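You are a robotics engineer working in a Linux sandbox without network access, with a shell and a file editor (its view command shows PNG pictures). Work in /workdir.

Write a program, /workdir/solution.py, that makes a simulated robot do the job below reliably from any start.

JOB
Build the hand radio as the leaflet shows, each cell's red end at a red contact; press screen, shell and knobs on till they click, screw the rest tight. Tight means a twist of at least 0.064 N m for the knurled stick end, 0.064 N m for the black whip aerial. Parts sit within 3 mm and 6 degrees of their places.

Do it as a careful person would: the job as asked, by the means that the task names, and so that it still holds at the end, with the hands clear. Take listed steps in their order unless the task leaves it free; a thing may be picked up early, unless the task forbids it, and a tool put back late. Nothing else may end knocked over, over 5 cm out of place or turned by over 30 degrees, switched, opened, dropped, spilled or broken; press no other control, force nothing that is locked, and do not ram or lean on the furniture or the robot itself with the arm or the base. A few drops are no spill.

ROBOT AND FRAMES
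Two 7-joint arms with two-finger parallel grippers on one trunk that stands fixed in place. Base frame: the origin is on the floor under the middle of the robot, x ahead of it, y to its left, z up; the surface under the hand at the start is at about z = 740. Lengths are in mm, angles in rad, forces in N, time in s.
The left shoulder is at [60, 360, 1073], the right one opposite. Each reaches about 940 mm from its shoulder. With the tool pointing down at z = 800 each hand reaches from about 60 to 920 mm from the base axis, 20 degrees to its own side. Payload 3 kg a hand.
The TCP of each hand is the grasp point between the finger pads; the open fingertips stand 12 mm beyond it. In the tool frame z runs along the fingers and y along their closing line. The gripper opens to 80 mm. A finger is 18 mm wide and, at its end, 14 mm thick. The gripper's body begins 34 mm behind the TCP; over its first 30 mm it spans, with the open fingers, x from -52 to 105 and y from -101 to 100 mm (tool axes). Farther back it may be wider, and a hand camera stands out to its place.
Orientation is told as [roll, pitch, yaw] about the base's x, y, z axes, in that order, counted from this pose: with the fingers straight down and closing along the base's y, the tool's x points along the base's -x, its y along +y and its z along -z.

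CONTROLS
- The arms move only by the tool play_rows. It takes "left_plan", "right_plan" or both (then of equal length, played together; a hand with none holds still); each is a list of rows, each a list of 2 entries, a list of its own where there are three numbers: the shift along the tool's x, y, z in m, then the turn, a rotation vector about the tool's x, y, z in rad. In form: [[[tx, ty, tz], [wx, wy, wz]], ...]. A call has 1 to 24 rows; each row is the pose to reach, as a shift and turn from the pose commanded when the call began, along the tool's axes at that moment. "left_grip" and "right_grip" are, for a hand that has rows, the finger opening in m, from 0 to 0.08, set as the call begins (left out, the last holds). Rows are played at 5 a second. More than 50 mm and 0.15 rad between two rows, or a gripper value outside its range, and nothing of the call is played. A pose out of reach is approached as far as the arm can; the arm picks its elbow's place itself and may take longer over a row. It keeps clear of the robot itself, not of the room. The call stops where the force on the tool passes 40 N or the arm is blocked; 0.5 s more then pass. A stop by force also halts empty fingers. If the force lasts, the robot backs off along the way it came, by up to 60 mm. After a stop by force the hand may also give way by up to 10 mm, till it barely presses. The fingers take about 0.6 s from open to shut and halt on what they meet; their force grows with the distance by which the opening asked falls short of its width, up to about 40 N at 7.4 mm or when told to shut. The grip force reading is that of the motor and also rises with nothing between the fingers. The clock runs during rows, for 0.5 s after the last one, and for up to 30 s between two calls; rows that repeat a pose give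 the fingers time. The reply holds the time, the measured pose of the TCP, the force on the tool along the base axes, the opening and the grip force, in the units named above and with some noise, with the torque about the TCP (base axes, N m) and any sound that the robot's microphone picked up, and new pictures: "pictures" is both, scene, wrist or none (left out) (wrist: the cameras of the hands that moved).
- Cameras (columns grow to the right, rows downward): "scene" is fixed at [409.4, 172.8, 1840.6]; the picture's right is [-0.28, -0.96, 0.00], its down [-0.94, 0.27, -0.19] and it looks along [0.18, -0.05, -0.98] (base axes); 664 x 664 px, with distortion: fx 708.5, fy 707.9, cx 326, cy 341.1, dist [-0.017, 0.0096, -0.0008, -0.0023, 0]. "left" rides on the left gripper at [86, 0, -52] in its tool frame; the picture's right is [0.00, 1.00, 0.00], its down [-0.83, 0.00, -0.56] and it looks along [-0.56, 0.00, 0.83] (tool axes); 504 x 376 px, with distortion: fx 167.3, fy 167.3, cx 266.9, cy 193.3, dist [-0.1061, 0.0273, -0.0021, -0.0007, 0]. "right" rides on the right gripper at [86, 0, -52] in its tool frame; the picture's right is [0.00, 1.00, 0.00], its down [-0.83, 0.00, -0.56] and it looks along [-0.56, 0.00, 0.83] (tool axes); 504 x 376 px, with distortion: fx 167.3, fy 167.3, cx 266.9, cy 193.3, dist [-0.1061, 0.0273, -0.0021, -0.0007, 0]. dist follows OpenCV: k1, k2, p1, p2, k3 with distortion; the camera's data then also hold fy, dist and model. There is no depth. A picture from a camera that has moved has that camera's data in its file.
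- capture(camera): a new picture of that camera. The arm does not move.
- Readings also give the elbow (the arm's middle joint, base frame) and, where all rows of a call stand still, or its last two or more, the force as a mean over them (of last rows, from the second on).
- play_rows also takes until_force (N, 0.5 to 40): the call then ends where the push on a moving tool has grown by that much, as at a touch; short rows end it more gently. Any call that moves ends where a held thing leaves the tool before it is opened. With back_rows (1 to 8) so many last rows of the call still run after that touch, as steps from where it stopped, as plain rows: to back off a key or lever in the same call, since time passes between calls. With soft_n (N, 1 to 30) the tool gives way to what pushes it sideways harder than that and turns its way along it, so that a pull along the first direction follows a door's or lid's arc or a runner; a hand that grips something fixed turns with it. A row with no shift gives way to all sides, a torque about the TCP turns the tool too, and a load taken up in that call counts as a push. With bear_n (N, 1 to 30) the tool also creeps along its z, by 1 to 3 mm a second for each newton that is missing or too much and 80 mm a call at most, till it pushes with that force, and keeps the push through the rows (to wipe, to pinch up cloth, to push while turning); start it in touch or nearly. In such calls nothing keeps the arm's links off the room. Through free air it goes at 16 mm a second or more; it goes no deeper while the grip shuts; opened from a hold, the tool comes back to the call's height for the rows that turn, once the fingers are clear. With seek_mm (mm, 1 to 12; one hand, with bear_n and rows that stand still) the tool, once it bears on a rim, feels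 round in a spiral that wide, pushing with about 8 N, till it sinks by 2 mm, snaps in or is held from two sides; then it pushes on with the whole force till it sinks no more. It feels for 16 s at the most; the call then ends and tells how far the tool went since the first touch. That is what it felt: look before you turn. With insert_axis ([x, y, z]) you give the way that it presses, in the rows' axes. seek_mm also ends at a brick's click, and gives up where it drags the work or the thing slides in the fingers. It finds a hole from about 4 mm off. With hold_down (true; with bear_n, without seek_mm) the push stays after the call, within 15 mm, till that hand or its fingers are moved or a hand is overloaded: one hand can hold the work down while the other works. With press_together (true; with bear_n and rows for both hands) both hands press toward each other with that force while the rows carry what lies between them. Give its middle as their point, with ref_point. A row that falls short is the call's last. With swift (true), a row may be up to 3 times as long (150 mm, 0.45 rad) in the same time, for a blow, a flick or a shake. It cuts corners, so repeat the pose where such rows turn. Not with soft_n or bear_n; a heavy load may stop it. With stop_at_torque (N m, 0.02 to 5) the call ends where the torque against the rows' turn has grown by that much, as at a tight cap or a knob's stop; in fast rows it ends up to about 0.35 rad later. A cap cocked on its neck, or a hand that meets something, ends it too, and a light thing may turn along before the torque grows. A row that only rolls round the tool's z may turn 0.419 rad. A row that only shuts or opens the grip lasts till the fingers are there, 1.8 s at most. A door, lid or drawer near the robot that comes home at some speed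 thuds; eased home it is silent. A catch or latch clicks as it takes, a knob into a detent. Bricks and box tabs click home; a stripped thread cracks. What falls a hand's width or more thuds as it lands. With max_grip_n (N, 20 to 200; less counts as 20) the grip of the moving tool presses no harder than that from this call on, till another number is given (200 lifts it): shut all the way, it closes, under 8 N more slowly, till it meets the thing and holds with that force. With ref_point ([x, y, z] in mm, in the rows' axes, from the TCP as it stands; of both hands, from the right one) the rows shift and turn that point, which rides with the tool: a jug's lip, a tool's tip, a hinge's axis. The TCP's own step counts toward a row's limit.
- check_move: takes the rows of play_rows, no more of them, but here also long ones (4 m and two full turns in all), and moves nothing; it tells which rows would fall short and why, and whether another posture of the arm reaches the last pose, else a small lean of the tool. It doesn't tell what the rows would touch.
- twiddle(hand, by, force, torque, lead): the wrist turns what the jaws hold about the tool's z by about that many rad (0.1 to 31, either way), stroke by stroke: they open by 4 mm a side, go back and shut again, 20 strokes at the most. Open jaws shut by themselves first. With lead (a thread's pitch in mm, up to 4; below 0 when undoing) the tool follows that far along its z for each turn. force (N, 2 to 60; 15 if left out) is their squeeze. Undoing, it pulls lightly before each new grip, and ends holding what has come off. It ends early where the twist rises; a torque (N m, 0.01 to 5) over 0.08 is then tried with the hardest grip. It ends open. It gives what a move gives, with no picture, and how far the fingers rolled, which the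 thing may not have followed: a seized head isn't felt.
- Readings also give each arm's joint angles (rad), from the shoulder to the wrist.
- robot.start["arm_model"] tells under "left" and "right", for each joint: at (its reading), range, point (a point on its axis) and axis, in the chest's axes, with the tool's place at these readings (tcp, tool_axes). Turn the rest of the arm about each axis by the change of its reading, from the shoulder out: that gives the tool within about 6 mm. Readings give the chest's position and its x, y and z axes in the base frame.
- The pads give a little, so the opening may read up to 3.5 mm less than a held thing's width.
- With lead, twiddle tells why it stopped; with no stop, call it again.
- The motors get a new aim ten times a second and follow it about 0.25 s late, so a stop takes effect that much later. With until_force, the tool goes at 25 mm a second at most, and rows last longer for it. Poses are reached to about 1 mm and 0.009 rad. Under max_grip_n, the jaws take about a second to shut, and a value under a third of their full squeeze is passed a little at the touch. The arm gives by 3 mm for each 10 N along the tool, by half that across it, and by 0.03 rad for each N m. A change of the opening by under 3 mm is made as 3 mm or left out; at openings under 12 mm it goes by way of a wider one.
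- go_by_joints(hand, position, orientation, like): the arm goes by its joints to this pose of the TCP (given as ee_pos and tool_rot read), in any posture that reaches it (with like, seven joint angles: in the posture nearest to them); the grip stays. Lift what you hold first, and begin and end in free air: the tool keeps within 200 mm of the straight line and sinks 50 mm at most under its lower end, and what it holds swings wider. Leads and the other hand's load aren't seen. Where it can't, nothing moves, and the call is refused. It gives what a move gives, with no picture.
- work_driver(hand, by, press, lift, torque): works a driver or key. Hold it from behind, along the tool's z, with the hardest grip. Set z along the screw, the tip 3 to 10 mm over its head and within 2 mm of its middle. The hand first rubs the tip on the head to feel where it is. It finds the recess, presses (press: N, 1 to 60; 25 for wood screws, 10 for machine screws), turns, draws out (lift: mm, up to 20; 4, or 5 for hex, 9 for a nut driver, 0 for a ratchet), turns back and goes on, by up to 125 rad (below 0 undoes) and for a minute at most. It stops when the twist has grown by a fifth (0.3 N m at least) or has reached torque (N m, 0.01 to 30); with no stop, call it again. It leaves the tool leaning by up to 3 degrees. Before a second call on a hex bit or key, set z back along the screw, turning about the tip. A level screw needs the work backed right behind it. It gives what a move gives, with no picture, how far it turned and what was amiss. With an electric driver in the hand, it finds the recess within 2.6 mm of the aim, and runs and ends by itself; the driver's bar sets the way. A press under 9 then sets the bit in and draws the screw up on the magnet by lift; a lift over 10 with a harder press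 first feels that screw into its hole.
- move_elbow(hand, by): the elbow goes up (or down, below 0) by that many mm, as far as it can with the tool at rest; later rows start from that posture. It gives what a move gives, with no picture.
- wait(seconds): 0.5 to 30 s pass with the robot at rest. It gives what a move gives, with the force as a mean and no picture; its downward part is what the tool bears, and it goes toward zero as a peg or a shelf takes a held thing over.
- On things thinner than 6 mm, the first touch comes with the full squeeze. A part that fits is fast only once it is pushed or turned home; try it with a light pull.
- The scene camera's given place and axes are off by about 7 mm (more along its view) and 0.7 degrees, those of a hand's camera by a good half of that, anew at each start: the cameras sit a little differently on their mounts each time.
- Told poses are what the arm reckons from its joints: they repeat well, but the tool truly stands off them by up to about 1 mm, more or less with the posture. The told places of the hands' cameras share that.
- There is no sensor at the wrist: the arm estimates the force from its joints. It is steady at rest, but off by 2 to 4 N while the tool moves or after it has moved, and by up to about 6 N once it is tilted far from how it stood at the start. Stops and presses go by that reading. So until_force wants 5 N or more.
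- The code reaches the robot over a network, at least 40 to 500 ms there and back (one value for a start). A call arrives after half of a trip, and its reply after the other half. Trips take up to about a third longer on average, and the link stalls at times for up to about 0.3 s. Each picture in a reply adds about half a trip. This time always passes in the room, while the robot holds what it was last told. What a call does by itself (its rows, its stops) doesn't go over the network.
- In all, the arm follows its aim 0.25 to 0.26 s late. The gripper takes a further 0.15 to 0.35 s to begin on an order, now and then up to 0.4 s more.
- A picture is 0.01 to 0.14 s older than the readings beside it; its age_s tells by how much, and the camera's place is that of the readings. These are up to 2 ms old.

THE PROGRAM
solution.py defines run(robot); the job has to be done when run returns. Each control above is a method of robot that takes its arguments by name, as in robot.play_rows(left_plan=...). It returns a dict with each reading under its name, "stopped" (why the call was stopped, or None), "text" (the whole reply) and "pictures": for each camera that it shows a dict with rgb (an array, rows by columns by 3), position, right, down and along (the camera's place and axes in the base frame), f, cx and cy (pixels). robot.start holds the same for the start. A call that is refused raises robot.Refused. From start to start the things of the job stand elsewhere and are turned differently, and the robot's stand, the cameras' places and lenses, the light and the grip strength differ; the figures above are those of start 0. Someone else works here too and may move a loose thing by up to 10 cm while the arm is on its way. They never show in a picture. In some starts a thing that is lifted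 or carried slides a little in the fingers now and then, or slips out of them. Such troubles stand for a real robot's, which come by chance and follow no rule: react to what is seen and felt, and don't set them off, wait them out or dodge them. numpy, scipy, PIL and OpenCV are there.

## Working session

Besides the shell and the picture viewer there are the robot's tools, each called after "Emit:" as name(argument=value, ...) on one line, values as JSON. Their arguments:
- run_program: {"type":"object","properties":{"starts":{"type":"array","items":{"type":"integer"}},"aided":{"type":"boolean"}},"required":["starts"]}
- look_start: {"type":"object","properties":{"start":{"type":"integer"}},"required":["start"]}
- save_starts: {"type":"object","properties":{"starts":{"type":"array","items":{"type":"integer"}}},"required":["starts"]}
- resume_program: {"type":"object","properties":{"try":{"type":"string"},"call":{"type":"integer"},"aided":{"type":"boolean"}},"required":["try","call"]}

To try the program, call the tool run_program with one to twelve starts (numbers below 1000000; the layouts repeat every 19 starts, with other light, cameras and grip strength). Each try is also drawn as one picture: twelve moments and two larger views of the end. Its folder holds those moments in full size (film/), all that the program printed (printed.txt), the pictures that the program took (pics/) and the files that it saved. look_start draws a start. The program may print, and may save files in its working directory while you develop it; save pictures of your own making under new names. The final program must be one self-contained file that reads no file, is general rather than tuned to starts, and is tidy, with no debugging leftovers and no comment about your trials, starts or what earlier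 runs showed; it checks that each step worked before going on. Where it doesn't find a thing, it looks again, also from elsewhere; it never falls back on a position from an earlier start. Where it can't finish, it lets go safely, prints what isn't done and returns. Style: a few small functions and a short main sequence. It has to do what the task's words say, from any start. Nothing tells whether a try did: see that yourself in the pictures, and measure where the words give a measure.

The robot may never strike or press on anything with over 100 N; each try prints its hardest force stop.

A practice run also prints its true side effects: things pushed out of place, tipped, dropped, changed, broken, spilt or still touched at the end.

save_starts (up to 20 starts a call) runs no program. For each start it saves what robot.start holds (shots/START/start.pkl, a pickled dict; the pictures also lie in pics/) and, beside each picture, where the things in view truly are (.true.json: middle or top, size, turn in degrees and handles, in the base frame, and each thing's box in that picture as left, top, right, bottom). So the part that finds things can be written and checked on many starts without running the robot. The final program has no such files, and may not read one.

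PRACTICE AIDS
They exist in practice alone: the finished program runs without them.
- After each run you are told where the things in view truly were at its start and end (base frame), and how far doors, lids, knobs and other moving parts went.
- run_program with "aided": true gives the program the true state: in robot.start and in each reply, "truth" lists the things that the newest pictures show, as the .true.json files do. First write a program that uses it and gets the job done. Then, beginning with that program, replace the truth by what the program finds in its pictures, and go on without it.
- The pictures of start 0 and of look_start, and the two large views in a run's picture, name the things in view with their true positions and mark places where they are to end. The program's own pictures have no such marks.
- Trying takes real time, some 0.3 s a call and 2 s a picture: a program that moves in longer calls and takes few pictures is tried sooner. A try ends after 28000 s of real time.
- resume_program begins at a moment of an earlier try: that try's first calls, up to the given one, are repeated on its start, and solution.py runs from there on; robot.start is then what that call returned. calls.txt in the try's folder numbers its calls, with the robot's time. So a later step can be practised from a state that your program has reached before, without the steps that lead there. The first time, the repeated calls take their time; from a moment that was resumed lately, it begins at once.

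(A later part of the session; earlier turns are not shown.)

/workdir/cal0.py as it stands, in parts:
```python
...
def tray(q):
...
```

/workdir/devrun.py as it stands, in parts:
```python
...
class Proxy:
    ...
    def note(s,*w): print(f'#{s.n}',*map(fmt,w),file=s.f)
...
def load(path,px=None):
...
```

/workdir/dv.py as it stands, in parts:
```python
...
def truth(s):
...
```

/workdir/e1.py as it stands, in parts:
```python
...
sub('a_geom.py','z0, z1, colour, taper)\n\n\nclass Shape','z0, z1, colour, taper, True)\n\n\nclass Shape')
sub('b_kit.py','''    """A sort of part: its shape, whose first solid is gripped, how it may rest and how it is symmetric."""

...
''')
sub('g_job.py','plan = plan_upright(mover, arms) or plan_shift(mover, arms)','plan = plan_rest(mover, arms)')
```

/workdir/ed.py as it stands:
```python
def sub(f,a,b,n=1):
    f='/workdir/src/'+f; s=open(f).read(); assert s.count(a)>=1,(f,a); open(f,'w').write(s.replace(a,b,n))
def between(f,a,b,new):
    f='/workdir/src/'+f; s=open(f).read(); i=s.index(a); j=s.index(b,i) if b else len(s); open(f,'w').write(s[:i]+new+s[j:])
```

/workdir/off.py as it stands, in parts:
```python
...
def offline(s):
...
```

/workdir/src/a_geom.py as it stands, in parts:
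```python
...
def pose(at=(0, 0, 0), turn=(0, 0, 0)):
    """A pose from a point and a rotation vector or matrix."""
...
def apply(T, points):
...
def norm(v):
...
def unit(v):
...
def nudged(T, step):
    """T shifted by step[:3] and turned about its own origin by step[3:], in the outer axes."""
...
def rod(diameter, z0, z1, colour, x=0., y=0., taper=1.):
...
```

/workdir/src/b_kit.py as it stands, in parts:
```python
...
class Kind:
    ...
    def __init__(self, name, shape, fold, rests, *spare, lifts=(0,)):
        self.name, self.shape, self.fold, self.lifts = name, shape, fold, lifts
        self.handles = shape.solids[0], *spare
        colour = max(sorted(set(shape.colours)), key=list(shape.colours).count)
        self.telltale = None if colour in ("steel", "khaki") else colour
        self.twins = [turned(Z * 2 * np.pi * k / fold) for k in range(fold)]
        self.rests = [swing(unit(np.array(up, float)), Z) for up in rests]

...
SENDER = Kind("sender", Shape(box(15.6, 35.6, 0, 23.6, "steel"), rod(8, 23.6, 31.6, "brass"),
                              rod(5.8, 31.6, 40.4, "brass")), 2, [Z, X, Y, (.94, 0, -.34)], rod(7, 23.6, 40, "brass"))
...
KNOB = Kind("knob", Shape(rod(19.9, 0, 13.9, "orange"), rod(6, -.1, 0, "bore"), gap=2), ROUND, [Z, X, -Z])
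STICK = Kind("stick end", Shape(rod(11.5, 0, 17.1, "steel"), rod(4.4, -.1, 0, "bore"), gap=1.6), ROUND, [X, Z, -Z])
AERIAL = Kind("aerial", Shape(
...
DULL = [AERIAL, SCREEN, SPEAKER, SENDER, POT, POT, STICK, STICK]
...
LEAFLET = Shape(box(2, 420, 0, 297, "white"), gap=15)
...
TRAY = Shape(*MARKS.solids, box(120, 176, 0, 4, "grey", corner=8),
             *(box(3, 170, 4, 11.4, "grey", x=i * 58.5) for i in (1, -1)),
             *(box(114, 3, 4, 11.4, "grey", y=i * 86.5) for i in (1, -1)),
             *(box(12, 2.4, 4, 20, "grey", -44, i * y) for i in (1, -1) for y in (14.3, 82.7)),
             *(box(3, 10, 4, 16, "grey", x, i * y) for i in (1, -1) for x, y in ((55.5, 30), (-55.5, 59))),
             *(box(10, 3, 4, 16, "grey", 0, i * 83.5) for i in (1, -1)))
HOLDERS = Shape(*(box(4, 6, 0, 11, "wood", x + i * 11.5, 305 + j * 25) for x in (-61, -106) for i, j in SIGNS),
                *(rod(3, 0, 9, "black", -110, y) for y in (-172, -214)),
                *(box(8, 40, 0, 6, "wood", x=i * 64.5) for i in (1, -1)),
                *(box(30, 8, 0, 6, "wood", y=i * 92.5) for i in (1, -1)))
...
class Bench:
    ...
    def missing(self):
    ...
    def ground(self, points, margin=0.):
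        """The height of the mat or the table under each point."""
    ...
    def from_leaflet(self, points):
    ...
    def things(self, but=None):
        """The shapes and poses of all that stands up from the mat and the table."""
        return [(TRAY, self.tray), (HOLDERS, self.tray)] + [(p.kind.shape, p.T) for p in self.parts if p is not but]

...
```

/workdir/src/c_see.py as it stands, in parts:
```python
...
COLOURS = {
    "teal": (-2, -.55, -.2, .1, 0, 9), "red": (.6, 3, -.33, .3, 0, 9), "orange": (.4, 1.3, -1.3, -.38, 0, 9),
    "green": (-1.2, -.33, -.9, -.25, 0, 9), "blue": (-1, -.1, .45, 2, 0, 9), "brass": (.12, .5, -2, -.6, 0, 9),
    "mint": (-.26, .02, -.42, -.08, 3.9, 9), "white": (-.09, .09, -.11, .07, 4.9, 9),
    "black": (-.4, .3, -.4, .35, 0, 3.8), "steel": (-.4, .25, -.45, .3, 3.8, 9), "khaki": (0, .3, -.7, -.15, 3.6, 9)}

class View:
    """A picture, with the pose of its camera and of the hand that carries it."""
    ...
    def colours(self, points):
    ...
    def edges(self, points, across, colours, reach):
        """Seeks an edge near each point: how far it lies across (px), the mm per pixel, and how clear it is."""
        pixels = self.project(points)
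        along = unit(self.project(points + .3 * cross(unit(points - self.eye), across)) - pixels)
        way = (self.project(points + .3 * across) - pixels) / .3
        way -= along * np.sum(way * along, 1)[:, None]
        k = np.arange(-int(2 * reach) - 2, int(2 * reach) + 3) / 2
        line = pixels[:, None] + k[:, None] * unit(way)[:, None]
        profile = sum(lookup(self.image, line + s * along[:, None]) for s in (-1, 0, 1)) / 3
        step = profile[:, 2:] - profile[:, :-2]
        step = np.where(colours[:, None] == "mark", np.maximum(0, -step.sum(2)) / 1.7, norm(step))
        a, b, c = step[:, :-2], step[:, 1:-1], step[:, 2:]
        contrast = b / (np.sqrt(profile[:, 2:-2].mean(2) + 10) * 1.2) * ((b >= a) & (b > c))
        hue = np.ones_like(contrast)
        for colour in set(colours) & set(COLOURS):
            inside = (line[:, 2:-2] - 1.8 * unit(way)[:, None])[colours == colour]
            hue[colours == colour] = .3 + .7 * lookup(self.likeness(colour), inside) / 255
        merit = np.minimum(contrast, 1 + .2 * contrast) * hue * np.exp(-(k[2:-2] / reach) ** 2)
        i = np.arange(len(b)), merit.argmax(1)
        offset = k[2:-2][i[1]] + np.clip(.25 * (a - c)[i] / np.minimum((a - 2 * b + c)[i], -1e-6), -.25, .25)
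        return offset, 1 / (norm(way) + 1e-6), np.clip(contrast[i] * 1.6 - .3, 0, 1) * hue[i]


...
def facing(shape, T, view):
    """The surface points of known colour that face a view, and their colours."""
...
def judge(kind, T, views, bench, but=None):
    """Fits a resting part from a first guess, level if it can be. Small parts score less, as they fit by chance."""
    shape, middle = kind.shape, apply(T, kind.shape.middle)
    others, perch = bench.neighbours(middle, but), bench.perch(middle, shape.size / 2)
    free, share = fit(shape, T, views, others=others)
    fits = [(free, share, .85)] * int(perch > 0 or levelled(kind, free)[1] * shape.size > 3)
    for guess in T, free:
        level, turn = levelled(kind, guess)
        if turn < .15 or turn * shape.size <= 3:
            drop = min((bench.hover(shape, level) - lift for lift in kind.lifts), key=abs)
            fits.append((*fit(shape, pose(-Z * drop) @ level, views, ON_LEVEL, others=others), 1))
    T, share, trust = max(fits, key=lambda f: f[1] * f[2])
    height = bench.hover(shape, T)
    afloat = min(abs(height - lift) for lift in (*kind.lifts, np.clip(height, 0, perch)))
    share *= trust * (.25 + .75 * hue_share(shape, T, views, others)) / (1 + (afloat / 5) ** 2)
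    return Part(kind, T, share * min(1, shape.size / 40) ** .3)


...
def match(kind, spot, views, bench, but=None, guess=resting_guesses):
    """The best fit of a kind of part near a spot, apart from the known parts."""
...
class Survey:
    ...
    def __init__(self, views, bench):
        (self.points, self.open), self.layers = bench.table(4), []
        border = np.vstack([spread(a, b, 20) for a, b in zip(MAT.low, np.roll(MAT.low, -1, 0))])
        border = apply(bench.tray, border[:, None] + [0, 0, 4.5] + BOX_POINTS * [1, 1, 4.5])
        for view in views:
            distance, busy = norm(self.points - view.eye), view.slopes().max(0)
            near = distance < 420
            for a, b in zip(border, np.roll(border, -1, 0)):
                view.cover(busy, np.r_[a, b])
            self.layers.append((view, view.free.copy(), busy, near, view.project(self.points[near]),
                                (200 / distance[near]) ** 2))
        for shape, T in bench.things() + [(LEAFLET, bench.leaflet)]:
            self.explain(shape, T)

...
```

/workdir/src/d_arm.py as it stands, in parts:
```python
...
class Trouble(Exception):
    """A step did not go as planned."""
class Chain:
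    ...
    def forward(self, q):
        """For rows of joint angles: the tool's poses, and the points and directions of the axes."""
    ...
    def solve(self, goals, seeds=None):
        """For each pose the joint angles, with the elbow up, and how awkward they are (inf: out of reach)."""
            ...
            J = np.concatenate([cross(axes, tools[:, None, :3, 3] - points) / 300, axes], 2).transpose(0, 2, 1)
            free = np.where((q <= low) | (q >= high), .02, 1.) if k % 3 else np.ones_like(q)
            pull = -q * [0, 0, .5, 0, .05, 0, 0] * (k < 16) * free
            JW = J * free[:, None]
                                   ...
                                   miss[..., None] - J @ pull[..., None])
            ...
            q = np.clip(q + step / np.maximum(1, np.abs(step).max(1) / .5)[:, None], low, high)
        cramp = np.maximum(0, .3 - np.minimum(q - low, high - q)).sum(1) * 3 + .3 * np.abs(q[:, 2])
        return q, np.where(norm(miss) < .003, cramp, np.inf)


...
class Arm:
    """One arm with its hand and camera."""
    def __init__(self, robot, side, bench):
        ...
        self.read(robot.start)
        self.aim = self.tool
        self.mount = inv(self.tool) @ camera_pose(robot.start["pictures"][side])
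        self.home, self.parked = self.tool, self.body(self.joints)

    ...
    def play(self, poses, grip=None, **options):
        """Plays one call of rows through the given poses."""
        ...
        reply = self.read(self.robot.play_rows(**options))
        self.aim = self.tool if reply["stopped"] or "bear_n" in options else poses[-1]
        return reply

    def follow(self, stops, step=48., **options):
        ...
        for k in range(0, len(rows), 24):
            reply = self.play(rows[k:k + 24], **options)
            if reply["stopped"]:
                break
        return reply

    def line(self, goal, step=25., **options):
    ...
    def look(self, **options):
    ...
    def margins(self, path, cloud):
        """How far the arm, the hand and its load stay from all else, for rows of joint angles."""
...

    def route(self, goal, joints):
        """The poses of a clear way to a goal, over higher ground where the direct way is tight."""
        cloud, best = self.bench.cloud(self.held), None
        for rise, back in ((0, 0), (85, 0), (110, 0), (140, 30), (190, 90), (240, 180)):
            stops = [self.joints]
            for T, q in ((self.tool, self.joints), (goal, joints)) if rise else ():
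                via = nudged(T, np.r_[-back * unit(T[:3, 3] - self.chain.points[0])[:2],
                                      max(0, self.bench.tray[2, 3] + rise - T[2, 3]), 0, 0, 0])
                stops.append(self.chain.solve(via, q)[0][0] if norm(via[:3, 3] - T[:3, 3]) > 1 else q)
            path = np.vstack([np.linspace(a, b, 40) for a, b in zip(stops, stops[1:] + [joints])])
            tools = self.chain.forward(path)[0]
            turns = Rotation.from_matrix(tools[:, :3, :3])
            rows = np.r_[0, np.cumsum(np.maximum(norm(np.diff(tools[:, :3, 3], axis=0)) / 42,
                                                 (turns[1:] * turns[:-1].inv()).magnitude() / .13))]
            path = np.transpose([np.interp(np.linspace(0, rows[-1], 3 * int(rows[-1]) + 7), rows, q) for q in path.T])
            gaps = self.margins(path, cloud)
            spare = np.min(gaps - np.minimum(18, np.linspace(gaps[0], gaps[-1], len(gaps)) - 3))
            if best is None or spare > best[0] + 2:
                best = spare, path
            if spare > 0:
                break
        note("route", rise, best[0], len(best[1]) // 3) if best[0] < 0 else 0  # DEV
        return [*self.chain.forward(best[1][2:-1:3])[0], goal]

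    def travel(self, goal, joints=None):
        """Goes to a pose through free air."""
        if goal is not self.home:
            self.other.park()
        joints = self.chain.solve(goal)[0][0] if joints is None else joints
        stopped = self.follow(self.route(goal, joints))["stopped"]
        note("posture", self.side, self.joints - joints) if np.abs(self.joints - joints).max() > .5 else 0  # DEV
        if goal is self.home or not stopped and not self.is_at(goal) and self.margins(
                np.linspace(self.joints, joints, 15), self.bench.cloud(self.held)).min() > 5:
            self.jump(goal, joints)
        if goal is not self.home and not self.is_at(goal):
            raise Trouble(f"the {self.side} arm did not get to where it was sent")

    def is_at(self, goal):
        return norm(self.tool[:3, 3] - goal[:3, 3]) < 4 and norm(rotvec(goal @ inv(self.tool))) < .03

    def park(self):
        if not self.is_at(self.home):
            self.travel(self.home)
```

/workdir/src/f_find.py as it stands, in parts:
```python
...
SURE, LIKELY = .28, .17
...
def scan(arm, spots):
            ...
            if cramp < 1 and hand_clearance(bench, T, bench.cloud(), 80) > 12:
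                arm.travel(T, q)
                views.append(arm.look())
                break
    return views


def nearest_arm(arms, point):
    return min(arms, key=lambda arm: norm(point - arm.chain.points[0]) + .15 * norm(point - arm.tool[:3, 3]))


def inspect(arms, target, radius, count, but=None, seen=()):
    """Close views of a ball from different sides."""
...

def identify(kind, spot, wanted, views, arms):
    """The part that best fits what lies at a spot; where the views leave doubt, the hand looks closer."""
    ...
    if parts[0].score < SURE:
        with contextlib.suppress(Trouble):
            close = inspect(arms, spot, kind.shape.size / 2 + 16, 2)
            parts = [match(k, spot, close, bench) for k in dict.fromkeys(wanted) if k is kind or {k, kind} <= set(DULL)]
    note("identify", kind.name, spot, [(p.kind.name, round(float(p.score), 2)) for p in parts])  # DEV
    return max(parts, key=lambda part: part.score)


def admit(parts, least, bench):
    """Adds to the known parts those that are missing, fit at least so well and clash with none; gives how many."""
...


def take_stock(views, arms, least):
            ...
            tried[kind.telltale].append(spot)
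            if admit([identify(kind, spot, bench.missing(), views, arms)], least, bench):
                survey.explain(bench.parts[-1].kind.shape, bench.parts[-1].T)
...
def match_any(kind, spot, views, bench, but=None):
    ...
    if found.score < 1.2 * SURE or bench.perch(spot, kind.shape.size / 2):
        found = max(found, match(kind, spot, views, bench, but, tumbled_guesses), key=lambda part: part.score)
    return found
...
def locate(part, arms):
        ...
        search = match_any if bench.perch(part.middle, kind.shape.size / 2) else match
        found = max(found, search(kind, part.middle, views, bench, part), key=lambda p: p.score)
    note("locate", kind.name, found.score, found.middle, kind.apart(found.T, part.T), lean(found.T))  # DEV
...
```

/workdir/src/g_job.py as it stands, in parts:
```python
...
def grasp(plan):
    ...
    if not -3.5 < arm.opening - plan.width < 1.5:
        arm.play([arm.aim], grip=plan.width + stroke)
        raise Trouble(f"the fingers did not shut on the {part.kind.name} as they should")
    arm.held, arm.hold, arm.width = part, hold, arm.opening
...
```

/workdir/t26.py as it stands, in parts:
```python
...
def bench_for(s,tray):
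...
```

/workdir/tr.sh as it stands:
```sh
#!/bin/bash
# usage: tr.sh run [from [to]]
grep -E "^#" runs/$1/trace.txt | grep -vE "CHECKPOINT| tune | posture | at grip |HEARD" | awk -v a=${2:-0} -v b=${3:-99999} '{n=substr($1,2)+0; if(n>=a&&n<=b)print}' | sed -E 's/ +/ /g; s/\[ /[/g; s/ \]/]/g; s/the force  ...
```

View /workdir/v/a.png

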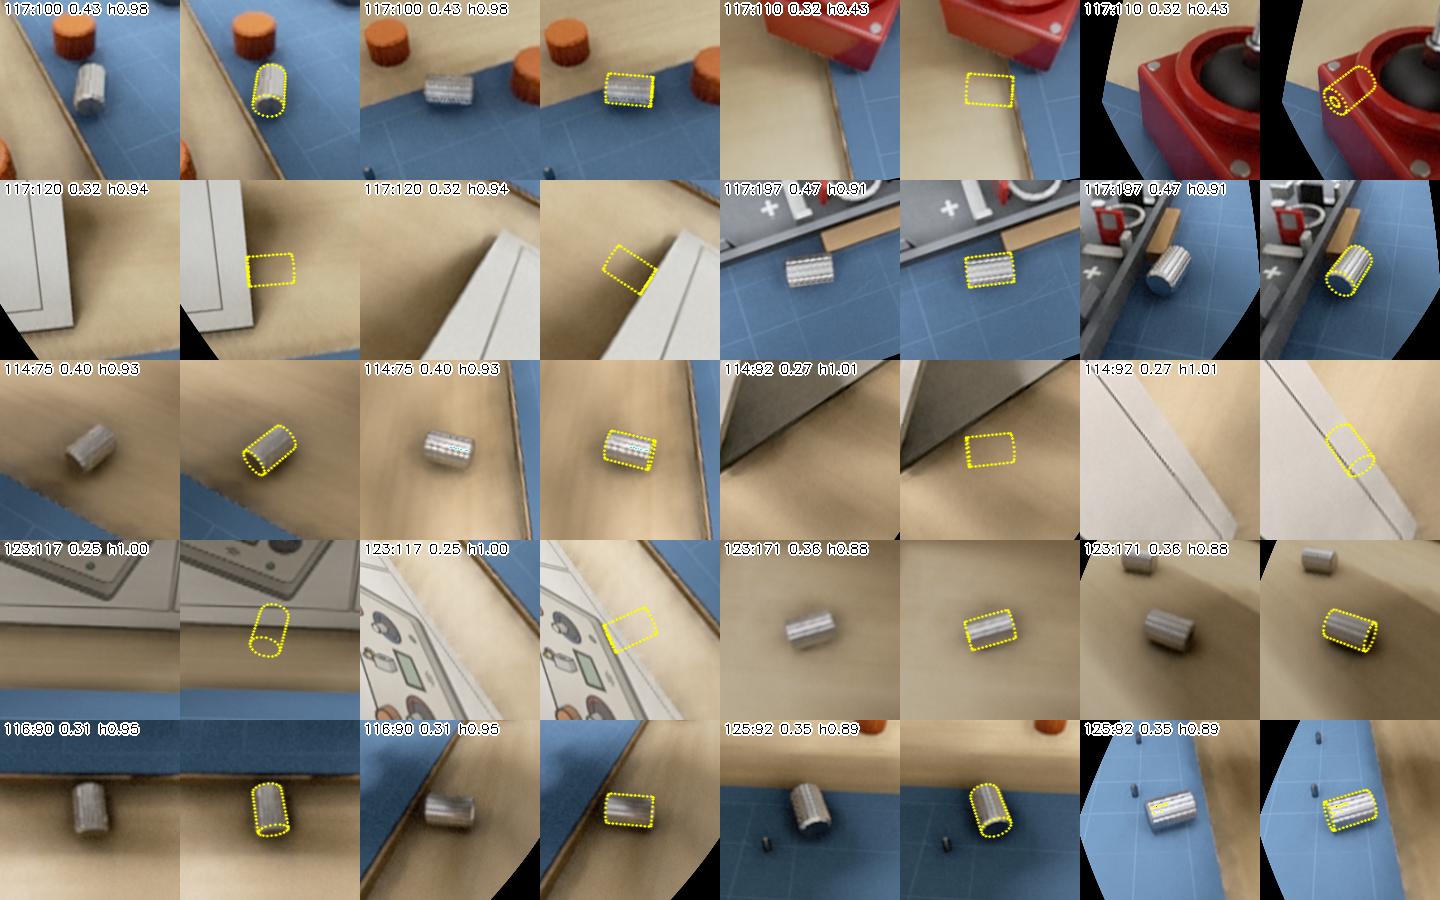

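```bash
cd /workdir && cat > t29.py <<'E'
from t26 import *
import collections
A=collections.defaultdict(list)
for s in map(int,sys.argv[2:]):
    *cases,tray=pickle.load(open(f'v/cases{s}.pkl','rb')); b=bench_for(s,tray)
    tr=[(NAMES[t['name']],np.array(t['centre'])) for t in truth(s) if t['name'] in NAMES]
    for n,spot,V in cases:
        V=[View(*v) for v in V]; K,c=min(tr,key=lambda t:norm((t[1]-spot)[:2]))
        if K not in DULL or norm((c-spot)[:2])>20: continue
        p=match(K,c,V,b)
        if p.score<.3: continue
        A['fits'].append((s,n,K.name,p.T,p.score))
        for v in V:
            P,cs=facing(K.shape,p.T,v); L=np.log(v.colours(P)+10); L=np.c_[L[:,0]-L[:,1],L[:,2]-L[:,1],L.mean(1)]
            g=b.ground(c)>tray[2,3]-1
            for col in set(cs): A[K.name,str(col),'mat' if g else 'wood'].append(L[cs==col])
            if not g:
                P=c+np.c_[np.cos(SPINS),np.sin(SPINS),0*SPINS]*28; P[:,2]=tray[2,3]-9; P=P[b.ground(P,5)<tray[2,3]-1]; L=np.log(v.colours(P)+10); A['wood','',''].append(np.c_[L[:,0]-L[:,1],L[:,2]-L[:,1],L.mean(1)])
pickle.dump(dict(A),open(sys.argv[1],'wb'))
E
OMP_NUM_THREADS=1 python t29.py v/c1.pkl 114 116 117 118 119 120 & OMP_NUM_THREADS=1 python t29.py v/c2.pkl 115 121 122 123 124 125; wait; python - <<'E'
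import pickle,numpy as np
np.set_printoptions(precision=2,suppress=True)
a,b=(pickle.load(open(f'/workdir/v/c{i}.pkl','rb')) for i in(1,2))
for k in sorted((set(a)|set(b))-{'fits'}):
    L=a.get(k,[])+b.get(k,[]); P=np.vstack(L); M=np.array([np.median(l,0) for l in L if len(l)])
    print(k,len(L),*[f'{np.percentile(P[:,i],[10,50,90])} med[{M[:,i].min():.2f} {M[:,i].max():.2f}]' for i in range(3)])
E
```

```text
('aerial', 'black', 'mat') 24 [-0.34 -0.01  0.09] med[-0.22 0.05] [-0.11  0.04  0.31] med[-0.03 0.20] [2.54 2.77 3.79] med[2.56 3.07]
('pot', 'khaki', 'mat') 20 [0.06 0.12 0.17] med[0.05 0.18] [-0.47 -0.34 -0.19] med[-0.47 -0.18] [3.78 4.28 4.95] med[3.89 5.29]
('pot', 'khaki', 'wood') 28 [0.08 0.19 0.25] med[0.01 0.27] [-0.6  -0.46 -0.25] med[-0.64 -0.16] [3.74 4.31 5.12] med[3.65 5.31]
('pot', 'steel', 'mat') 20 [-0.03  0.09  0.15] med[0.03 0.14] [-0.35 -0.14  0.05] med[-0.23 -0.02] [3.99 4.47 4.73] med[4.10 4.80]
('pot', 'steel', 'wood') 28 [0.03 0.11 0.17] med[0.07 0.16] [-0.36 -0.2  -0.03] med[-0.30 -0.10] [4.08 4.48 4.83] med[4.08 4.74]
('screen', 'black', 'mat') 12 [-0.2  -0.12  0.07] med[-0.17 -0.02] [-0.14 -0.05  0.22] med[-0.12 0.05] [2.62 4.14 4.81] med[2.90 4.44]
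('screen', 'black', 'wood') 12 [-0.1   0.06  0.23] med[-0.05 0.14] [-0.31 -0.16  0.03] med[-0.24 0.02] [2.7  3.58 4.32] med[3.05 4.03]
('screen', 'mint', 'mat') 12 [-0.19 -0.16 -0.12] med[-0.19 -0.12] [-0.18 -0.14 -0.09] med[-0.18 -0.09] [4.68 4.96 5.13] med[4.79 5.27]
('screen', 'mint', 'wood') 9 [-0.19 -0.16 -0.05] med[-0.19 0.07] [-0.26 -0.2  -0.13] med[-0.32 -0.13] [4.33 4.57 5.03] med[4.19 5.06]
('sender', 'brass', 'mat') 6 [0.21 0.32 0.42] med[0.26 0.37] [-1.19 -0.89 -0.5 ] med[-1.02 -0.83] [3.49 4.07 4.56] med[3.80 4.37]
('sender', 'brass', 'wood') 25 [0.18 0.33 0.46] med[0.24 0.39] [-1.24 -0.87 -0.49] med[-1.03 -0.55] [3.51 4.06 4.74] med[3.79 4.55]
('sender', 'steel', 'mat') 6 [-0.38  0.03  0.17] med[0.00 0.07] [-0.31 -0.03  0.36] med[-0.11 0.01] [3.46 4.22 4.86] med[3.53 4.37]
('sender', 'steel', 'wood') 26 [-0.02  0.15  0.21] med[0.00 0.21] [-0.38 -0.24  0.07] med[-0.43 0.02] [3.73 4.23 4.79] med[3.78 4.81]
('speaker', 'black', 'mat') 24 [-0.26 -0.06  0.03] med[-0.28 -0.01] [-0.    0.09  0.31] med[-0.02 0.32] [2.46 2.62 2.91] med[2.49 2.90]
('speaker', 'steel', 'mat') 24 [-0.17  0.02  0.06] med[-0.01 0.05] [-0.09 -0.02  0.19] med[-0.08 0.03] [3.81 4.71 5.16] med[4.28 5.04]
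('stick end', 'steel', 'mat') 12 [-0.23  0.01  0.07] med[-0.03 0.06] [-0.09 -0.01  0.25] med[-0.06 0.05] [3.82 4.77 5.29] med[4.41 5.14]
('stick end', 'steel', 'wood') 30 [0.03 0.09 0.21] med[0.03 0.12] [-0.39 -0.12 -0.02] med[-0.20 -0.03] [4.05 4.65 5.18] med[4.20 5.21]
('wood', '', '') 96 [0.1  0.17 0.22] med[0.08 0.24] [-0.38 -0.3  -0.2 ] med[-0.41 -0.11] [4.28 4.74 5.11] med[4.18 5.22]
```

```bash
cd /workdir && python - <<'E'
from ed import *
sub('b_kit.py','rod(11.5, 0, 17.1, "steel")','rod(11.5, 0, 17.1, "silver")')
sub('b_kit.py','("steel", "khaki")','("steel", "silver", "khaki")')
sub('c_see.py','"khaki": (0, .3, -.7, -.15, 3.6, 9)}','"khaki": (0, .3, -.7, -.15, 3.6, 9),\n    "silver": (-.3, .13, -.17, .25, 3.8, 9)}')
sub('b_kit.py','''        return [(TRAY, self.tray), (HOLDERS, self.tray)] + [(p.kind.shape, p.T) for p in self.parts if p is not but]''',
'''        fixed = [(TRAY, self.tray), (HOLDERS, self.tray), (LEAFLET, self.leaflet)]
        return fixed + [(part.kind.shape, part.T) for part in self.parts if part is not but]''')
sub('c_see.py','in bench.things() + [(LEAFLET, bench.leaflet)]:','in bench.things():')
E
cat > t30.py <<'E'
from t26 import *
for s in map(int,sys.argv[1:]):
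    *cases,tray=pickle.load(open(f'v/cases{s}.pkl','rb')); b=bench_for(s,tray); o=[]
    tr=[(NAMES[t['name']],np.array(t['centre'])) for t in truth(s) if t['name'] in NAMES]
    for n,spot,V in cases:
        V=[View(*v) for v in V]; K,c=min(tr,key=lambda t:norm((t[1]-spot)[:2]))
        p=match(STICK,spot,V,b); p=max(p,match(STICK,p.middle,V,b),key=lambda p:p.score); ok=K is STICK and norm((p.middle-c)[:2])<6
        if ok or p.score>.17: o.append(f"{n}{'*' if ok else ':'+K.name[:4]} {p.score:.2f}")
    print(s,' | '.join(o),flush=True)
E
OMP_NUM_THREADS=1 python t30.py 114 116 117 118 119 120 & OMP_NUM_THREADS=1 python t30.py 115 121 122 123 124 125; wait
```

```text
115 58:scre 0.20 | 64:spea 0.20 | 79* 0.26 | 93* 0.27
114 54:scre 0.18 | 75* 0.26 | 81:send 0.19 | 87* 0.26 | 92:aeri 0.18
121 74:send 0.24 | 86* 0.24 | 90* 0.24
116 66:spea 0.20 | 79:send 0.21 | 86* 0.21 | 90* 0.21
122 90:scre 0.21 | 124* 0.29 | 141* 0.25
117 54:scre 0.18 | 86:send 0.18 | 100* 0.42 | 197:stic 0.46
123 66:scre 0.31 | 82* 0.23 | 92:send 0.17 | 171* 0.23
118 54:scre 0.27 | 66:spea 0.18 | 84* 0.39 | 88* 0.39
124 54:scre 0.17 | 76* 0.37 | 80* 0.21
119 90* 0.31
125 54:scre 0.21 | 66:spea 0.19 | 84* 0.21 | 92* 0.34
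120 58:scre 0.21 | 81* 0.33 | 87:send 0.24 | 106* 0.32
```

```bash
cd /workdir && python - <<'E'
from ed import *
sub('c_see.py','for colour in set(colours) & set(COLOURS):','for colour in set(colours) & set(COLOURS) - {"silver"}:')
E
OMP_NUM_THREADS=1 python t30.py 114 116 117 118 119 120 & OMP_NUM_THREADS=1 python t30.py 115 121 122 123 124 125; wait
```

```text
115 58:scre 0.28 | 64:spea 0.26 | 79* 0.38 | 93* 0.39
114 54:scre 0.20 | 66:spea 0.19 | 75* 0.34 | 81:send 0.20 | 87* 0.32 | 92:aeri 0.20 | 103:scre 0.19
121 54:scre 0.19 | 60:aeri 0.18 | 70:spea 0.21 | 74:send 0.25 | 86* 0.31 | 90* 0.36
116 54:scre 0.21 | 66:spea 0.22 | 79:send 0.21 | 86* 0.28 | 90* 0.26
122 90:scre 0.24 | 100:spea 0.19 | 106:pot 0.19 | 124* 0.35 | 141* 0.33
117 54:scre 0.18 | 64:spea 0.20 | 86:send 0.18 | 90:send 0.18 | 100* 0.44 | 120:aeri 0.21 | 187:send 0.20 | 197:stic 0.49
123 56:spea 0.19 | 66:scre 0.32 | 82* 0.29 | 171* 0.34
118 54:scre 0.27 | 66:spea 0.20 | 70:pot 0.20 | 84* 0.45 | 88* 0.41
124 54:scre 0.22 | 58:send 0.22 | 70:spea 0.21 | 76* 0.41 | 80* 0.30 | 86:pot 0.21
119 58:scre 0.19 | 64:aeri 0.19 | 70:spea 0.19 | 90* 0.37
125 54:scre 0.27 | 66:spea 0.25 | 84* 0.34 | 92* 0.35
120 58:scre 0.23 | 81* 0.42 | 87:send 0.26 | 106* 0.38
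```

```bash
cd /workdir && python - <<'E'
from ed import *
sub('c_see.py','min(1, shape.size / 40) ** .3','min(1, shape.size / 40) ** .2')
sub('d_arm.py','''        cramp = np.maximum(0, .3 - np.minimum(q - low, high - q)).sum(1) * 3 + .3 * np.abs(q[:, 2])
''','''        cramp = np.maximum(0, .3 - np.minimum(q - low, high - q)).sum(1) * 3 + .3 * np.abs(q[:, 2])
        cramp += 3 * np.maximum(0, .4 - q[:, 5])
''')
sub('d_arm.py','''        self.aim = self.tool
        self.mount''','''        self.aim, self.posture = self.tool, self.joints
        self.mount''')
sub('d_arm.py','''        self.aim = self.tool if reply["stopped"] or "bear_n" in options else poses[-1]
''','''        self.aim = self.tool if reply["stopped"] or "bear_n" in options or not self.is_at(poses[-1]) else poses[-1]
''')
sub('d_arm.py','''            reply = self.play(rows[k:k + 24], **options)
            if reply["stopped"]:
                break
''','''            reply = self.play(rows[k:k + 24], **options)
            if self.aim is self.tool:
                break
''')
between('d_arm.py','    def route(','    def is_at(','''    def route(self, goal, joints):
        """The room to spare on a way to a goal, and its poses; it leads higher where the direct way is tight."""
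        cloud, best, start = self.bench.cloud(self.held), None, self.joints
        if np.abs(start - self.posture)[:6].max() > .7:
            start = self.chain.solve(self.tool, self.posture)[0][0]
        for rise, back in ((0, 0), (85, 0), (110, 0), (140, 0), (140, 30), (190, 90), (240, 180)):
            stops = [start]
            for T, q in ((self.tool, start), (goal, joints)) if rise else ():
                via = nudged(T, np.r_[-back * unit(T[:3, 3] - self.chain.points[0])[:2],
                                      max(0, self.bench.tray[2, 3] + rise - T[2, 3]), 0, 0, 0])
                stops.append(self.chain.solve(via, q)[0][0] if norm(via[:3, 3] - T[:3, 3]) > 1 else q)
            path = np.vstack([np.linspace(a, b, 40) for a, b in zip(stops, stops[1:] + [joints])])
            tools = self.chain.forward(path)[0]
            turns = Rotation.from_matrix(tools[:, :3, :3])
            rows = np.r_[0, np.cumsum(np.maximum(norm(np.diff(tools[:, :3, 3], axis=0)) / 42,
                                                 (turns[1:] * turns[:-1].inv()).magnitude() / .13))]
            path = np.transpose([np.interp(np.linspace(0, rows[-1], 3 * int(rows[-1]) + 7), rows, q) for q in path.T])
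            gaps = self.margins(path, cloud)
            spare = np.min(gaps - np.minimum(18, np.linspace(gaps[0], gaps[-1], len(gaps)) - 3))
            if best is None or spare > best[0] + 2:
                best = spare, path
            if spare > 0:
                break
        note("route", rise, best[0], len(best[1]) // 3) if best[0] < 0 else 0  # DEV
        return best[0], [*self.chain.forward(best[1][2:-1:3])[0], goal]

    def approach(self, goal, joints, least=-9):
        """Goes toward a pose, unless the way is too tight; gives whether the tool got there."""
        spare, poses = self.route(goal, joints)
        if spare > least:
            self.follow(poses)
            self.posture = joints
            note("posture", self.side, self.joints - joints) if np.abs(self.joints - joints).max() > .5 else 0  # DEV
        return self.is_at(goal)

    def travel(self, goal, joints=None):
        """Goes to a pose through free air, if need be by way of the waiting place."""
        self.other.park()
        joints = self.chain.solve(goal)[0][0] if joints is None else joints
        if not self.approach(goal, joints):
            note("DETOUR", self.side, self.tool[:3, 3], goal[:3, 3])  # DEV
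            self.park()
            if not self.approach(goal, joints):
                raise Trouble(f"the {self.side} arm did not get to where it was sent")

''')
between('d_arm.py','    def park(',None,'''    def park(self):
        """Goes to the waiting place and takes the usual posture there."""
        if not self.is_at(self.home):
            joints = self.chain.solve(self.home)[0][0]
            if not self.approach(self.home, joints, -np.inf):
                self.line(pose(Z * max(0, self.bench.tray[2, 3] + 200 - self.aim[2, 3])) @ self.aim)
            self.jump(self.home, joints)
''')
sub('f_find.py','''    return min(arms, key=lambda arm: norm(point - arm.chain.points[0]) + .15 * norm(point - arm.tool[:3, 3]))''',
'''    """The arm that reaches a point with most ease."""
    return min(arms, key=lambda arm: abs(norm(point - arm.chain.points[0]) - 620) + .15 * norm(point - arm.tool[:3, 3]))''')
between('f_find.py','def identify(','def admit(','''def best_of(parts):
    return max(parts, key=lambda part: part.score)


def identify(kind, spot, views, arms):
    """The missing part that best fits what lies at a spot; where the views leave doubt, the hand looks closer."""
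    bench = arms[0].bench
    found = match(kind, spot, [] if kind in DULL else views, bench)
    if found.score < SURE:
        with contextlib.suppress(Trouble):
            close = inspect(arms, spot, kind.shape.size / 2 + 16, 2)
            kinds = [k for k in dict.fromkeys(bench.missing()) if k is kind or {k, kind} <= set(DULL)]
            found = best_of(match(k, spot, close, bench) for k in kinds)
            if found.score < 1.5 * SURE and norm((found.middle - spot)[:2]) > 6:
                found = best_of([found, *(match(k, found.middle, close, bench) for k in kinds)])
    note("identify", kind.name, spot, [(found.kind.name, round(float(found.score), 2))])  # DEV
    return found


''')
sub('f_find.py','identify(kind, spot, bench.missing(), views, arms)','identify(kind, spot, views, arms)')
sub('f_find.py','''        found = max(found, match(kind, spot, views, bench, but, tumbled_guesses), key=lambda part: part.score)''','''        found = best_of([found, match(kind, spot, views, bench, but, tumbled_guesses)])''')
sub('f_find.py','''        found = max(found, search(kind, part.middle, views, bench, part), key=lambda p: p.score)''','''        found = best_of([found, search(kind, part.middle, views, bench, part)])''')
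sub('f_find.py','''                arm.travel(T, q)
                views.append(arm.look())
                break''','''                with contextlib.suppress(Trouble):
                    arm.travel(T, q)
                    views.append(arm.look())
                break''')
sub('g_job.py','''        arm.play([arm.aim], grip=plan.width + stroke)
        raise''','''        if arm.opening < 3:
            bench.parts.remove(part)
        arm.play([arm.aim], grip=plan.width + stroke)
        raise''')
E
cat > t22.py <<'E'
from off import *
import d_arm,collections
def sim(arms):
    """arms teleport; routes are logged"""
    log=[]
    def follow(self,poses,*a,**k): self.tool=self.aim=poses[-1]
    def jump(self,goal,joints): self.tool=self.aim=goal; self.joints=joints
    ap=Arm.__dict__.get('ap0') or Arm.approach; Arm.ap0=ap
    def approach(self,goal,joints,least=-9):
        t=time.time(); a=(self.side,self.tool,self.joints,goal,joints); ok=ap(self,goal,joints,least); log.append((*a,ok,time.time()-t))
        if ok: self.joints=joints
        return ok
    Arm.follow,Arm.jump,Arm.approach=follow,jump,approach
    Arm.look=lambda self,**k: type('V',(),dict(eye=apply(self.tool,self.mount[:3,3])))
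    return log
if __name__=='__main__':
  for s in map(int,sys.argv[1:]):
    arms=offline(s); b=arms[0].bench; log=sim(arms); bad=[]
    d_arm.note=lambda *w: bad.append(w) if w[0]=='route' and w[2]<-3 or w[0]=='DETOUR' else 0
    b.parts=[p for p in b.parts if p.kind is not SENDER]
    rng=np.random.default_rng(s)
    for k in range(30):
        spot=np.r_[rng.uniform(320,560 if k%2 else 880),rng.uniform(-480,480),750]
        if b.from_leaflet(spot)<10: continue
        try: inspect(arms,spot,36,2)
        except Trouble as e: print('T',spot,e)
    print(s,len(log),'t',np.mean([l[6] for l in log]),bad)
E
OMP_NUM_THREADS=1 python t22.py 5 9 3 & OMP_NUM_THREADS=1 python t22.py 0 1 2; wait; (OMP_NUM_THREADS=1 python t19.py 0 1 2 3 4 5 6 7 8 9 & OMP_NUM_THREADS=1 python t19.py 10 11 12 13 14 15 16 17 18; wait)
```

```text
0 75 t 0.14428081194559733 []
1 75 t 0.15173700014750163 []
2 73 t 0.13643551526004322 []
5 75 t 0.1823173173268636 []
9 75 t 0.11396814664204916 []
3 71 t 0.1577929778837822 []
10 17 [] ['board  2.3', 'pot up22(2.3) 0.6', 'stick end lay12(0.4) up12(5.0) 0.2', 'stick end up12(4.6) 0.2']
0 24 [] ['cell lay18(2.0) 1.7', 'sender lay24(3.1) up36(2.5) 0.9', 'board  2.3', 'blue gimbal up44(1.7) 1.8', 'stick end lay12(0.5) up12(3.7) 0.2', 'stick end lay17(1.8) up12(5.3) 0.2']
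11 13 [] ['sender up16(1.3) 0.5', 'board  2.3', 'stick end up12(4.6) 0.2', 'stick end up12(4.6) 0.2']
1 15 [] ['sender up16(1.1) 0.5', 'board  2.3', 'red gimbal  2.9', 'blue gimbal  3.4', 'knob up20(4.9) 0.6', 'stick end up12(4.6) 0.2', 'stick end lay12(2.7) up12(5.3) 0.2']
12 13 [] ['board  2.3', 'pot up22(2.9) 0.7', 'stick end up12(3.4) 0.2', 'stick end up12(4.5) 0.2']
2 12 [] ['board  2.3', 'screen up40(4.9) 1.1', 'stick end up12(5.0) 0.2', 'stick end up12(3.7) 0.2']
13 11 [] ['board  2.3', 'screen up40(4.0) 0.9', 'stick end up12(3.4) 0.2', 'stick end up12(4.0) 0.2']
3 13 [] ['board  2.3', 'stick end up12(3.5) 0.2', 'stick end up12(4.7) 0.2']
14 16 [] ['sender up36(3.9) 0.6', 'board  2.3', 'stick end up12(4.2) 0.2', 'stick end lay17(2.0) up12(5.1) 0.2']
4 18 [] ['sender up36(3.8) 0.6', 'board  2.3', 'pot up22(3.4) 0.5', 'stick end up12(3.6) 0.2', 'stick end lay17(1.5) up12(5.2) 0.2']
5 17 [] ['board  2.3', 'screen up40(2.2) 1.3', 'pot up22(2.6) 0.6', 'blue gimbal  3.0', 'stick end up12(3.1) 0.2', 'stick end lay12(0.9) up12(4.7) 0.2']
15 33 [] ['board  2.3', 'screen up44:red gimbal(1.1) up40(1.9) 1.0', 'knob up20(2.9) 0.6', 'stick end lay12(0.3) up12(5.2) 0.2', 'stick end up12(3.7) 0.2', 'aerial up12(0.4) 0.2']
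6 18 [] ['speaker  2.0', 'board  2.3', 'screen lay9(4.7) up40(4.5) 1.1', 'blue gimbal up44(2.4) 1.8', 'stick end up12(3.5) 0.2', 'stick end lay17(3.0) up12(5.0) 0.3']
16 13 [] ['cell lay18(1.3) 1.0', 'speaker up18(1.0) 1.0', 'board  2.3', 'pot up22(2.3) 0.6', 'red gimbal  3.3', 'stick end up12(3.1) 0.2', 'stick end up12(3.3) 0.2']
17 9 [] ['sender  2.7', 'speaker  2.1', 'board  2.3', 'red gimbal  2.8', 'blue gimbal  3.2', 'stick end up12(3.5) 0.2', 'stick end up12(3.5) 0.2']
7 16 [] ['board  2.3', 'pot up22(2.3) 0.7', 'stick end up12(3.8) 0.2', 'stick end lay17(2.7) up12(5.3) 0.2']
18 11 [] ['board  2.3', 'stick end up12(3.8) 0.2', 'stick end up12(3.5) 0.2']
8 15 [] ['board  2.3', 'stick end up12(5.1) 0.2', 'stick end up12(3.5) 0.2']
9 13 [] ['board  2.3', 'red gimbal up44(1.6) 1.8', 'stick end up12(3.4) 0.2', 'stick end up12(3.4) 0.2']
```

Emit:
run_program(starts=[138,141], aided=true)

```text
start 138: the program ran to its end; ended at 7920 s after 2657 calls; force stops 0; side effects: none; picture: runs/015_start138/film.png
truly, at the start (base frame, mm): round cell middle [357.0, 76.0, 749.0], turned -3.0 degrees; red stick gimbal middle [807.0, 326.0, 770.0], turned 50.0 degrees; trim pot middle [466.0, -53.0, 761.0], turned 129.0 degrees; round cell middle [589.0, 255.0, 758.0], turned -90.0 degrees; blue stick gimbal middle [849.0, 217.0, 764.0], turned 110.0 degrees; trim pot middle [477.0, 65.0, 749.0], turned -118.0 degrees; small speaker middle [737.0, 134.0, 758.0], turned -44.0 degrees; main circuit board middle [631.0, 115.0, 761.0], turned -90.0 degrees; sender module middle [780.0, 209.0, 769.0], turned 146.0 degrees; radio screen middle [590.0, 374.0, 757.0], turned -75.0 degrees; upper radio shell middle [655.0, -295.0, 769.0], turned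 -90.0 degrees; orange trim knob middle [519.0, -70.0, 756.0], turned 134.0 degrees; orange trim knob middle [409.0, -275.0, 747.0], turned -33.0 degrees; knurled stick end middle [462.0, -241.0, 746.0], turned -58.0 degrees; knurled stick end middle [491.0, -404.0, 746.0], turned 74.0 degrees; black whip aerial middle [755.0, -210.0, 790.0], turned -90.0 degrees
truly, at the end (base frame, mm): round cell middle [357.0, 76.0, 749.0], turned -3.0 degrees; red stick gimbal middle [807.0, 326.0, 770.0], turned 50.0 degrees; trim pot middle [466.0, -53.0, 761.0], turned 129.0 degrees; round cell middle [589.0, 255.0, 758.0], turned -90.0 degrees; blue stick gimbal middle [849.0, 217.0, 764.0], turned 110.0 degrees; trim pot middle [477.0, 65.0, 749.0], turned -118.0 degrees; small speaker middle [737.0, 134.0, 758.0], turned -44.0 degrees; main circuit board middle [631.0, 115.0, 761.0], turned -90.0 degrees; sender module middle [780.0, 209.0, 769.0], turned 146.0 degrees; radio screen middle [590.0, 374.0, 757.0], turned -75.0 degrees; upper radio shell middle [655.0, -295.0, 769.0], turned -90.0 degrees; orange trim knob middle [519.0, -70.0, 756.0], turned 134.0 degrees; orange trim knob middle [409.0, -275.0, 747.0], turned -33.0 degrees; knurled stick end middle [462.0, -241.0, 746.0], turned -58.0 degrees; knurled stick end middle [491.0, -404.0, 746.0], turned 74.0 degrees; black whip aerial middle [755.0, -210.0, 790.0], turned -90.0 degrees
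Trying again: there is no way to take the cell.
Trying again: there is no way to take the cell.
Trying again: there is no way to take the cell.
Trying again: there is no way to take the cell.
Trying again: there is no way to take the cell.
Trying again: there is no way to take the cell.
Trying again: there is no way to take the cell.
Stopped: there is no way to take the cell.
Not fitted: cell, cell, sender, speaker, board, screen, pot, pot, red gimbal, blue gimbal, upper shell, knob, knob, stick end, stick end, aerial.

start 141: the program ran to its end; ended at 1769 s after 655 calls; force stops 0; side effects: none; picture: runs/015_start141/film.png
truly, at the start (base frame, mm): round cell middle [439.0, 114.0, 749.0], turned -37.0 degrees; red stick gimbal middle [628.0, 465.0, 764.0], turned -3.0 degrees; trim pot middle [496.0, 160.0, 761.0], turned -88.0 degrees; round cell middle [589.0, 305.0, 758.0], turned -90.0 degrees; blue stick gimbal middle [665.0, 240.0, 773.0], turned -90.0 degrees; trim pot middle [535.0, 73.0, 770.0], turned 118.0 degrees; small speaker middle [735.0, 24.0, 758.0], turned 162.0 degrees; main circuit board middle [631.0, 165.0, 761.0], turned -90.0 degrees; sender module middle [850.0, 347.0, 760.0], turned -15.0 degrees; radio screen middle [710.0, 376.0, 761.0], turned 163.0 degrees; upper radio shell middle [655.0, -245.0, 769.0], turned -90.0 degrees; orange trim knob middle [529.0, -21.0, 756.0], turned -156.0 degrees; orange trim knob middle [570.0, -371.0, 756.0], turned -146.0 degrees; knurled stick end middle [477.0, -107.0, 746.0], turned 70.0 degrees; knurled stick end middle [407.0, -200.0, 746.0], turned -66.0 degrees; black whip aerial middle [755.0, -160.0, 790.0], turned -90.0 degrees
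truly, at the end (base frame, mm): red stick gimbal middle [649.0, 50.0, 778.0], turned 1.0 degrees; blue stick gimbal middle [649.0, -51.0, 778.0], turned -90.0 degrees; sender module middle [695.0, 0.0, 774.0], turned -89.0 degrees; radio screen middle [641.0, 0.0, 772.0], turned 90.0 degrees; upper radio shell middle [650.0, 0.0, 781.0], turned -90.0 degrees; orange trim knob middle [691.0, 58.0, 793.0], turned -169.0 degrees; orange trim knob middle [692.0, -58.0, 793.0], turned -138.0 degrees; knurled stick end middle [649.0, 50.0, 802.0], turned 140.0 degrees; knurled stick end middle [649.0, -51.0, 802.0], turned -129.0 degrees; black whip aerial middle [695.0, 0.0, 828.0], turned -70.0 degrees
Trying again: the sender has slid in the fingers.
Trying again: the pot slipped out of the fingers.
Trying again: the pot has slid in the fingers.
The radio is built.
```

```bash
cd /workdir; ./tr.sh 015_start138 0 420 | head -90; grep CHECKPOINT runs/015_start141/trace.txt | tail -3
```

```text
#52 identify upper shell [411.87 -132.54 749.24] [('upper shell', 0.07)]
#56 identify upper shell [375.85 -88.56 749.24] [('upper shell', 0.03)]
#60 identify upper shell [423.89 -188.54 749.24] [('upper shell', 0.03)]
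#66 identify upper shell [419.72 207.46 749.24] [('upper shell', 0.05)]
#70 identify upper shell [443.75 155.47 749.24] [('upper shell', 0.08)]
#70 identify red gimbal [807.68 323.62 749.24] [('red gimbal', 0.3)]
#70 identify blue gimbal [847.72 211.64 749.24] [('blue gimbal', 0.31)]
#70 identify board [619.76 115.54 758.24] [('board', 0.38)]
#77 identify cell [351.78 75.43 749.24] [('cell', 0.39)]
#83 identify cell [591.7 263.53 758.24] [('cell', 0.27)]
#87 identify cell [587.71 235.53 758.24] [('cell', 0.42)]
#87 identify knob [519.84 -68.5 758.24] [('knob', 0.44)]
#87 identify knob [407.93 -276.55 749.24] [('knob', 0.48)]
#92 identify aerial [591.65 375.53 749.24] [('screen', 0.35)]
#99 identify aerial [763.9 -216.4 758.24] [('aerial', 0.54)]
#101 route 140 -0.0571 22
#105 identify speaker [731.76 131.59 758.24] [('speaker', 0.35)]
#109 identify sender [463.83 -52.52 749.24] [('pot', 0.53)]
#115 identify sender [463.91 -240.52 749.24] [('stick end', 0.48)]
#119 identify sender [663.93 -292.44 758.24] [('stick end', 0.27)]
#123 identify sender [607.9 -204.46 758.24] [('stick end', 0.3)]
#127 identify sender [607.97 -388.46 758.24] [('sender', 0.1)]
#131 identify sender [631.9 -200.45 758.24] [('sender', 0.1)]
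#135 identify sender [663.95 -340.44 758.24] [('sender', 0.1)]
#139 identify sender [659.92 -252.44 758.24] [('pot', 0.06)]
#143 identify pot [491.98 -400.51 749.24] [('pot', 0.26)]
#147 identify pot [655.9 -200.44 758.24] [('sender', 0.07)]
#151 identify pot [679.89 -196.43 758.24] [('sender', 0.07)]
#157 identify pot [475.78 67.48 749.24] [('pot', 0.46)]
#212 identify upper shell [420.39 -164.82 750.89] [('upper shell', 0.06)]
#216 identify upper shell [384.27 -120.92 750.89] [('upper shell', 0.02)]
#220 identify upper shell [424.56 -220.81 750.89] [('upper shell', 0.06)]
#228 identify upper shell [360.12 -68.99 750.89] [('upper shell', 0.03)]
#233 identify upper shell [435.5 147.22 750.89] [('upper shell', 0.03)]
#239 identify sender [664.61 -240.12 759.89] [('sender', 0.05)]
#243 identify sender [668.76 -292.11 759.89] [('sender', 0.11)]
#247 identify sender [673.05 -392.1 759.89] [('sender', 0.09)]
#251 identify sender [664.9 -340.12 759.89] [('sender', 0.06)]
#255 identify sender [489.08 -404.62 750.89] [('sender', 0.15)]
#291 identify upper shell [420.29 -128.82 750.89] [('upper shell', 0.06)]
#295 identify upper shell [404.13 -72.87 750.89] [('upper shell', 0.04)]
#299 identify upper shell [424.45 -184.81 750.89] [('upper shell', 0.08)]
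#303 identify upper shell [411.97 -16.84 750.89] [('upper shell', 0.03)]
#307 identify upper shell [435.82 35.23 750.89] [('upper shell', 0.07)]
#311 identify sender [672.77 -296.1 759.89] [('sender', 0.13)]
#316 identify sender [609.04 -388.28 759.89] [('sender', 0.07)]
#320 identify sender [489.07 -400.62 750.89] [('sender', 0.1)]
#324 identify sender [664.92 -348.12 759.89] [('sender', 0.1)]
#328 identify sender [664.61 -240.12 759.89] [('sender', 0.07)]
#365 identify upper shell [420.34 -144.82 750.89] [('upper shell', 0.07)]
#369 identify upper shell [396.19 -92.89 750.89] [('upper shell', 0.03)]
#373 identify upper shell [424.5 -200.81 750.89] [('upper shell', 0.04)]
#377 identify upper shell [392.03 -36.9 750.89] [('upper shell', 0.02)]
#381 identify upper shell [423.89 11.19 750.89] [('upper shell', 0.04)]
#385 identify sender [664.76 -292.12 759.89] [('sender', 0.11)]
#389 identify sender [664.61 -240.12 759.89] [('sender', 0.07)]
#393 identify sender [605.04 -388.29 759.89] [('sender', 0.07)]
#397 identify sender [664.9 -340.12 759.89] [('sender', 0.05)]
#401 identify sender [489.07 -400.62 750.89] [('sender', 0.13)]
#404 scene 41.3 3.66 0.609
#405 change [356.51 -77.6 750.89] 0.0416
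#412 lost [('upper shell', 0.09, array([357.39, -72.82, 808.77]), array([0.26, -0.43, 0.86])), ('sender', 0.07, array([364.64, -65.42, 751.35]), array([0.94, -0. , -0.34]))]
#625 CHECKPOINT donestick end wall 2848.1 cpu 138.5
#639 CHECKPOINT hoveraerial wall 2893.7 cpu 142.2
#651 CHECKPOINT doneaerial wall 3139.5 cpu 142.5
```

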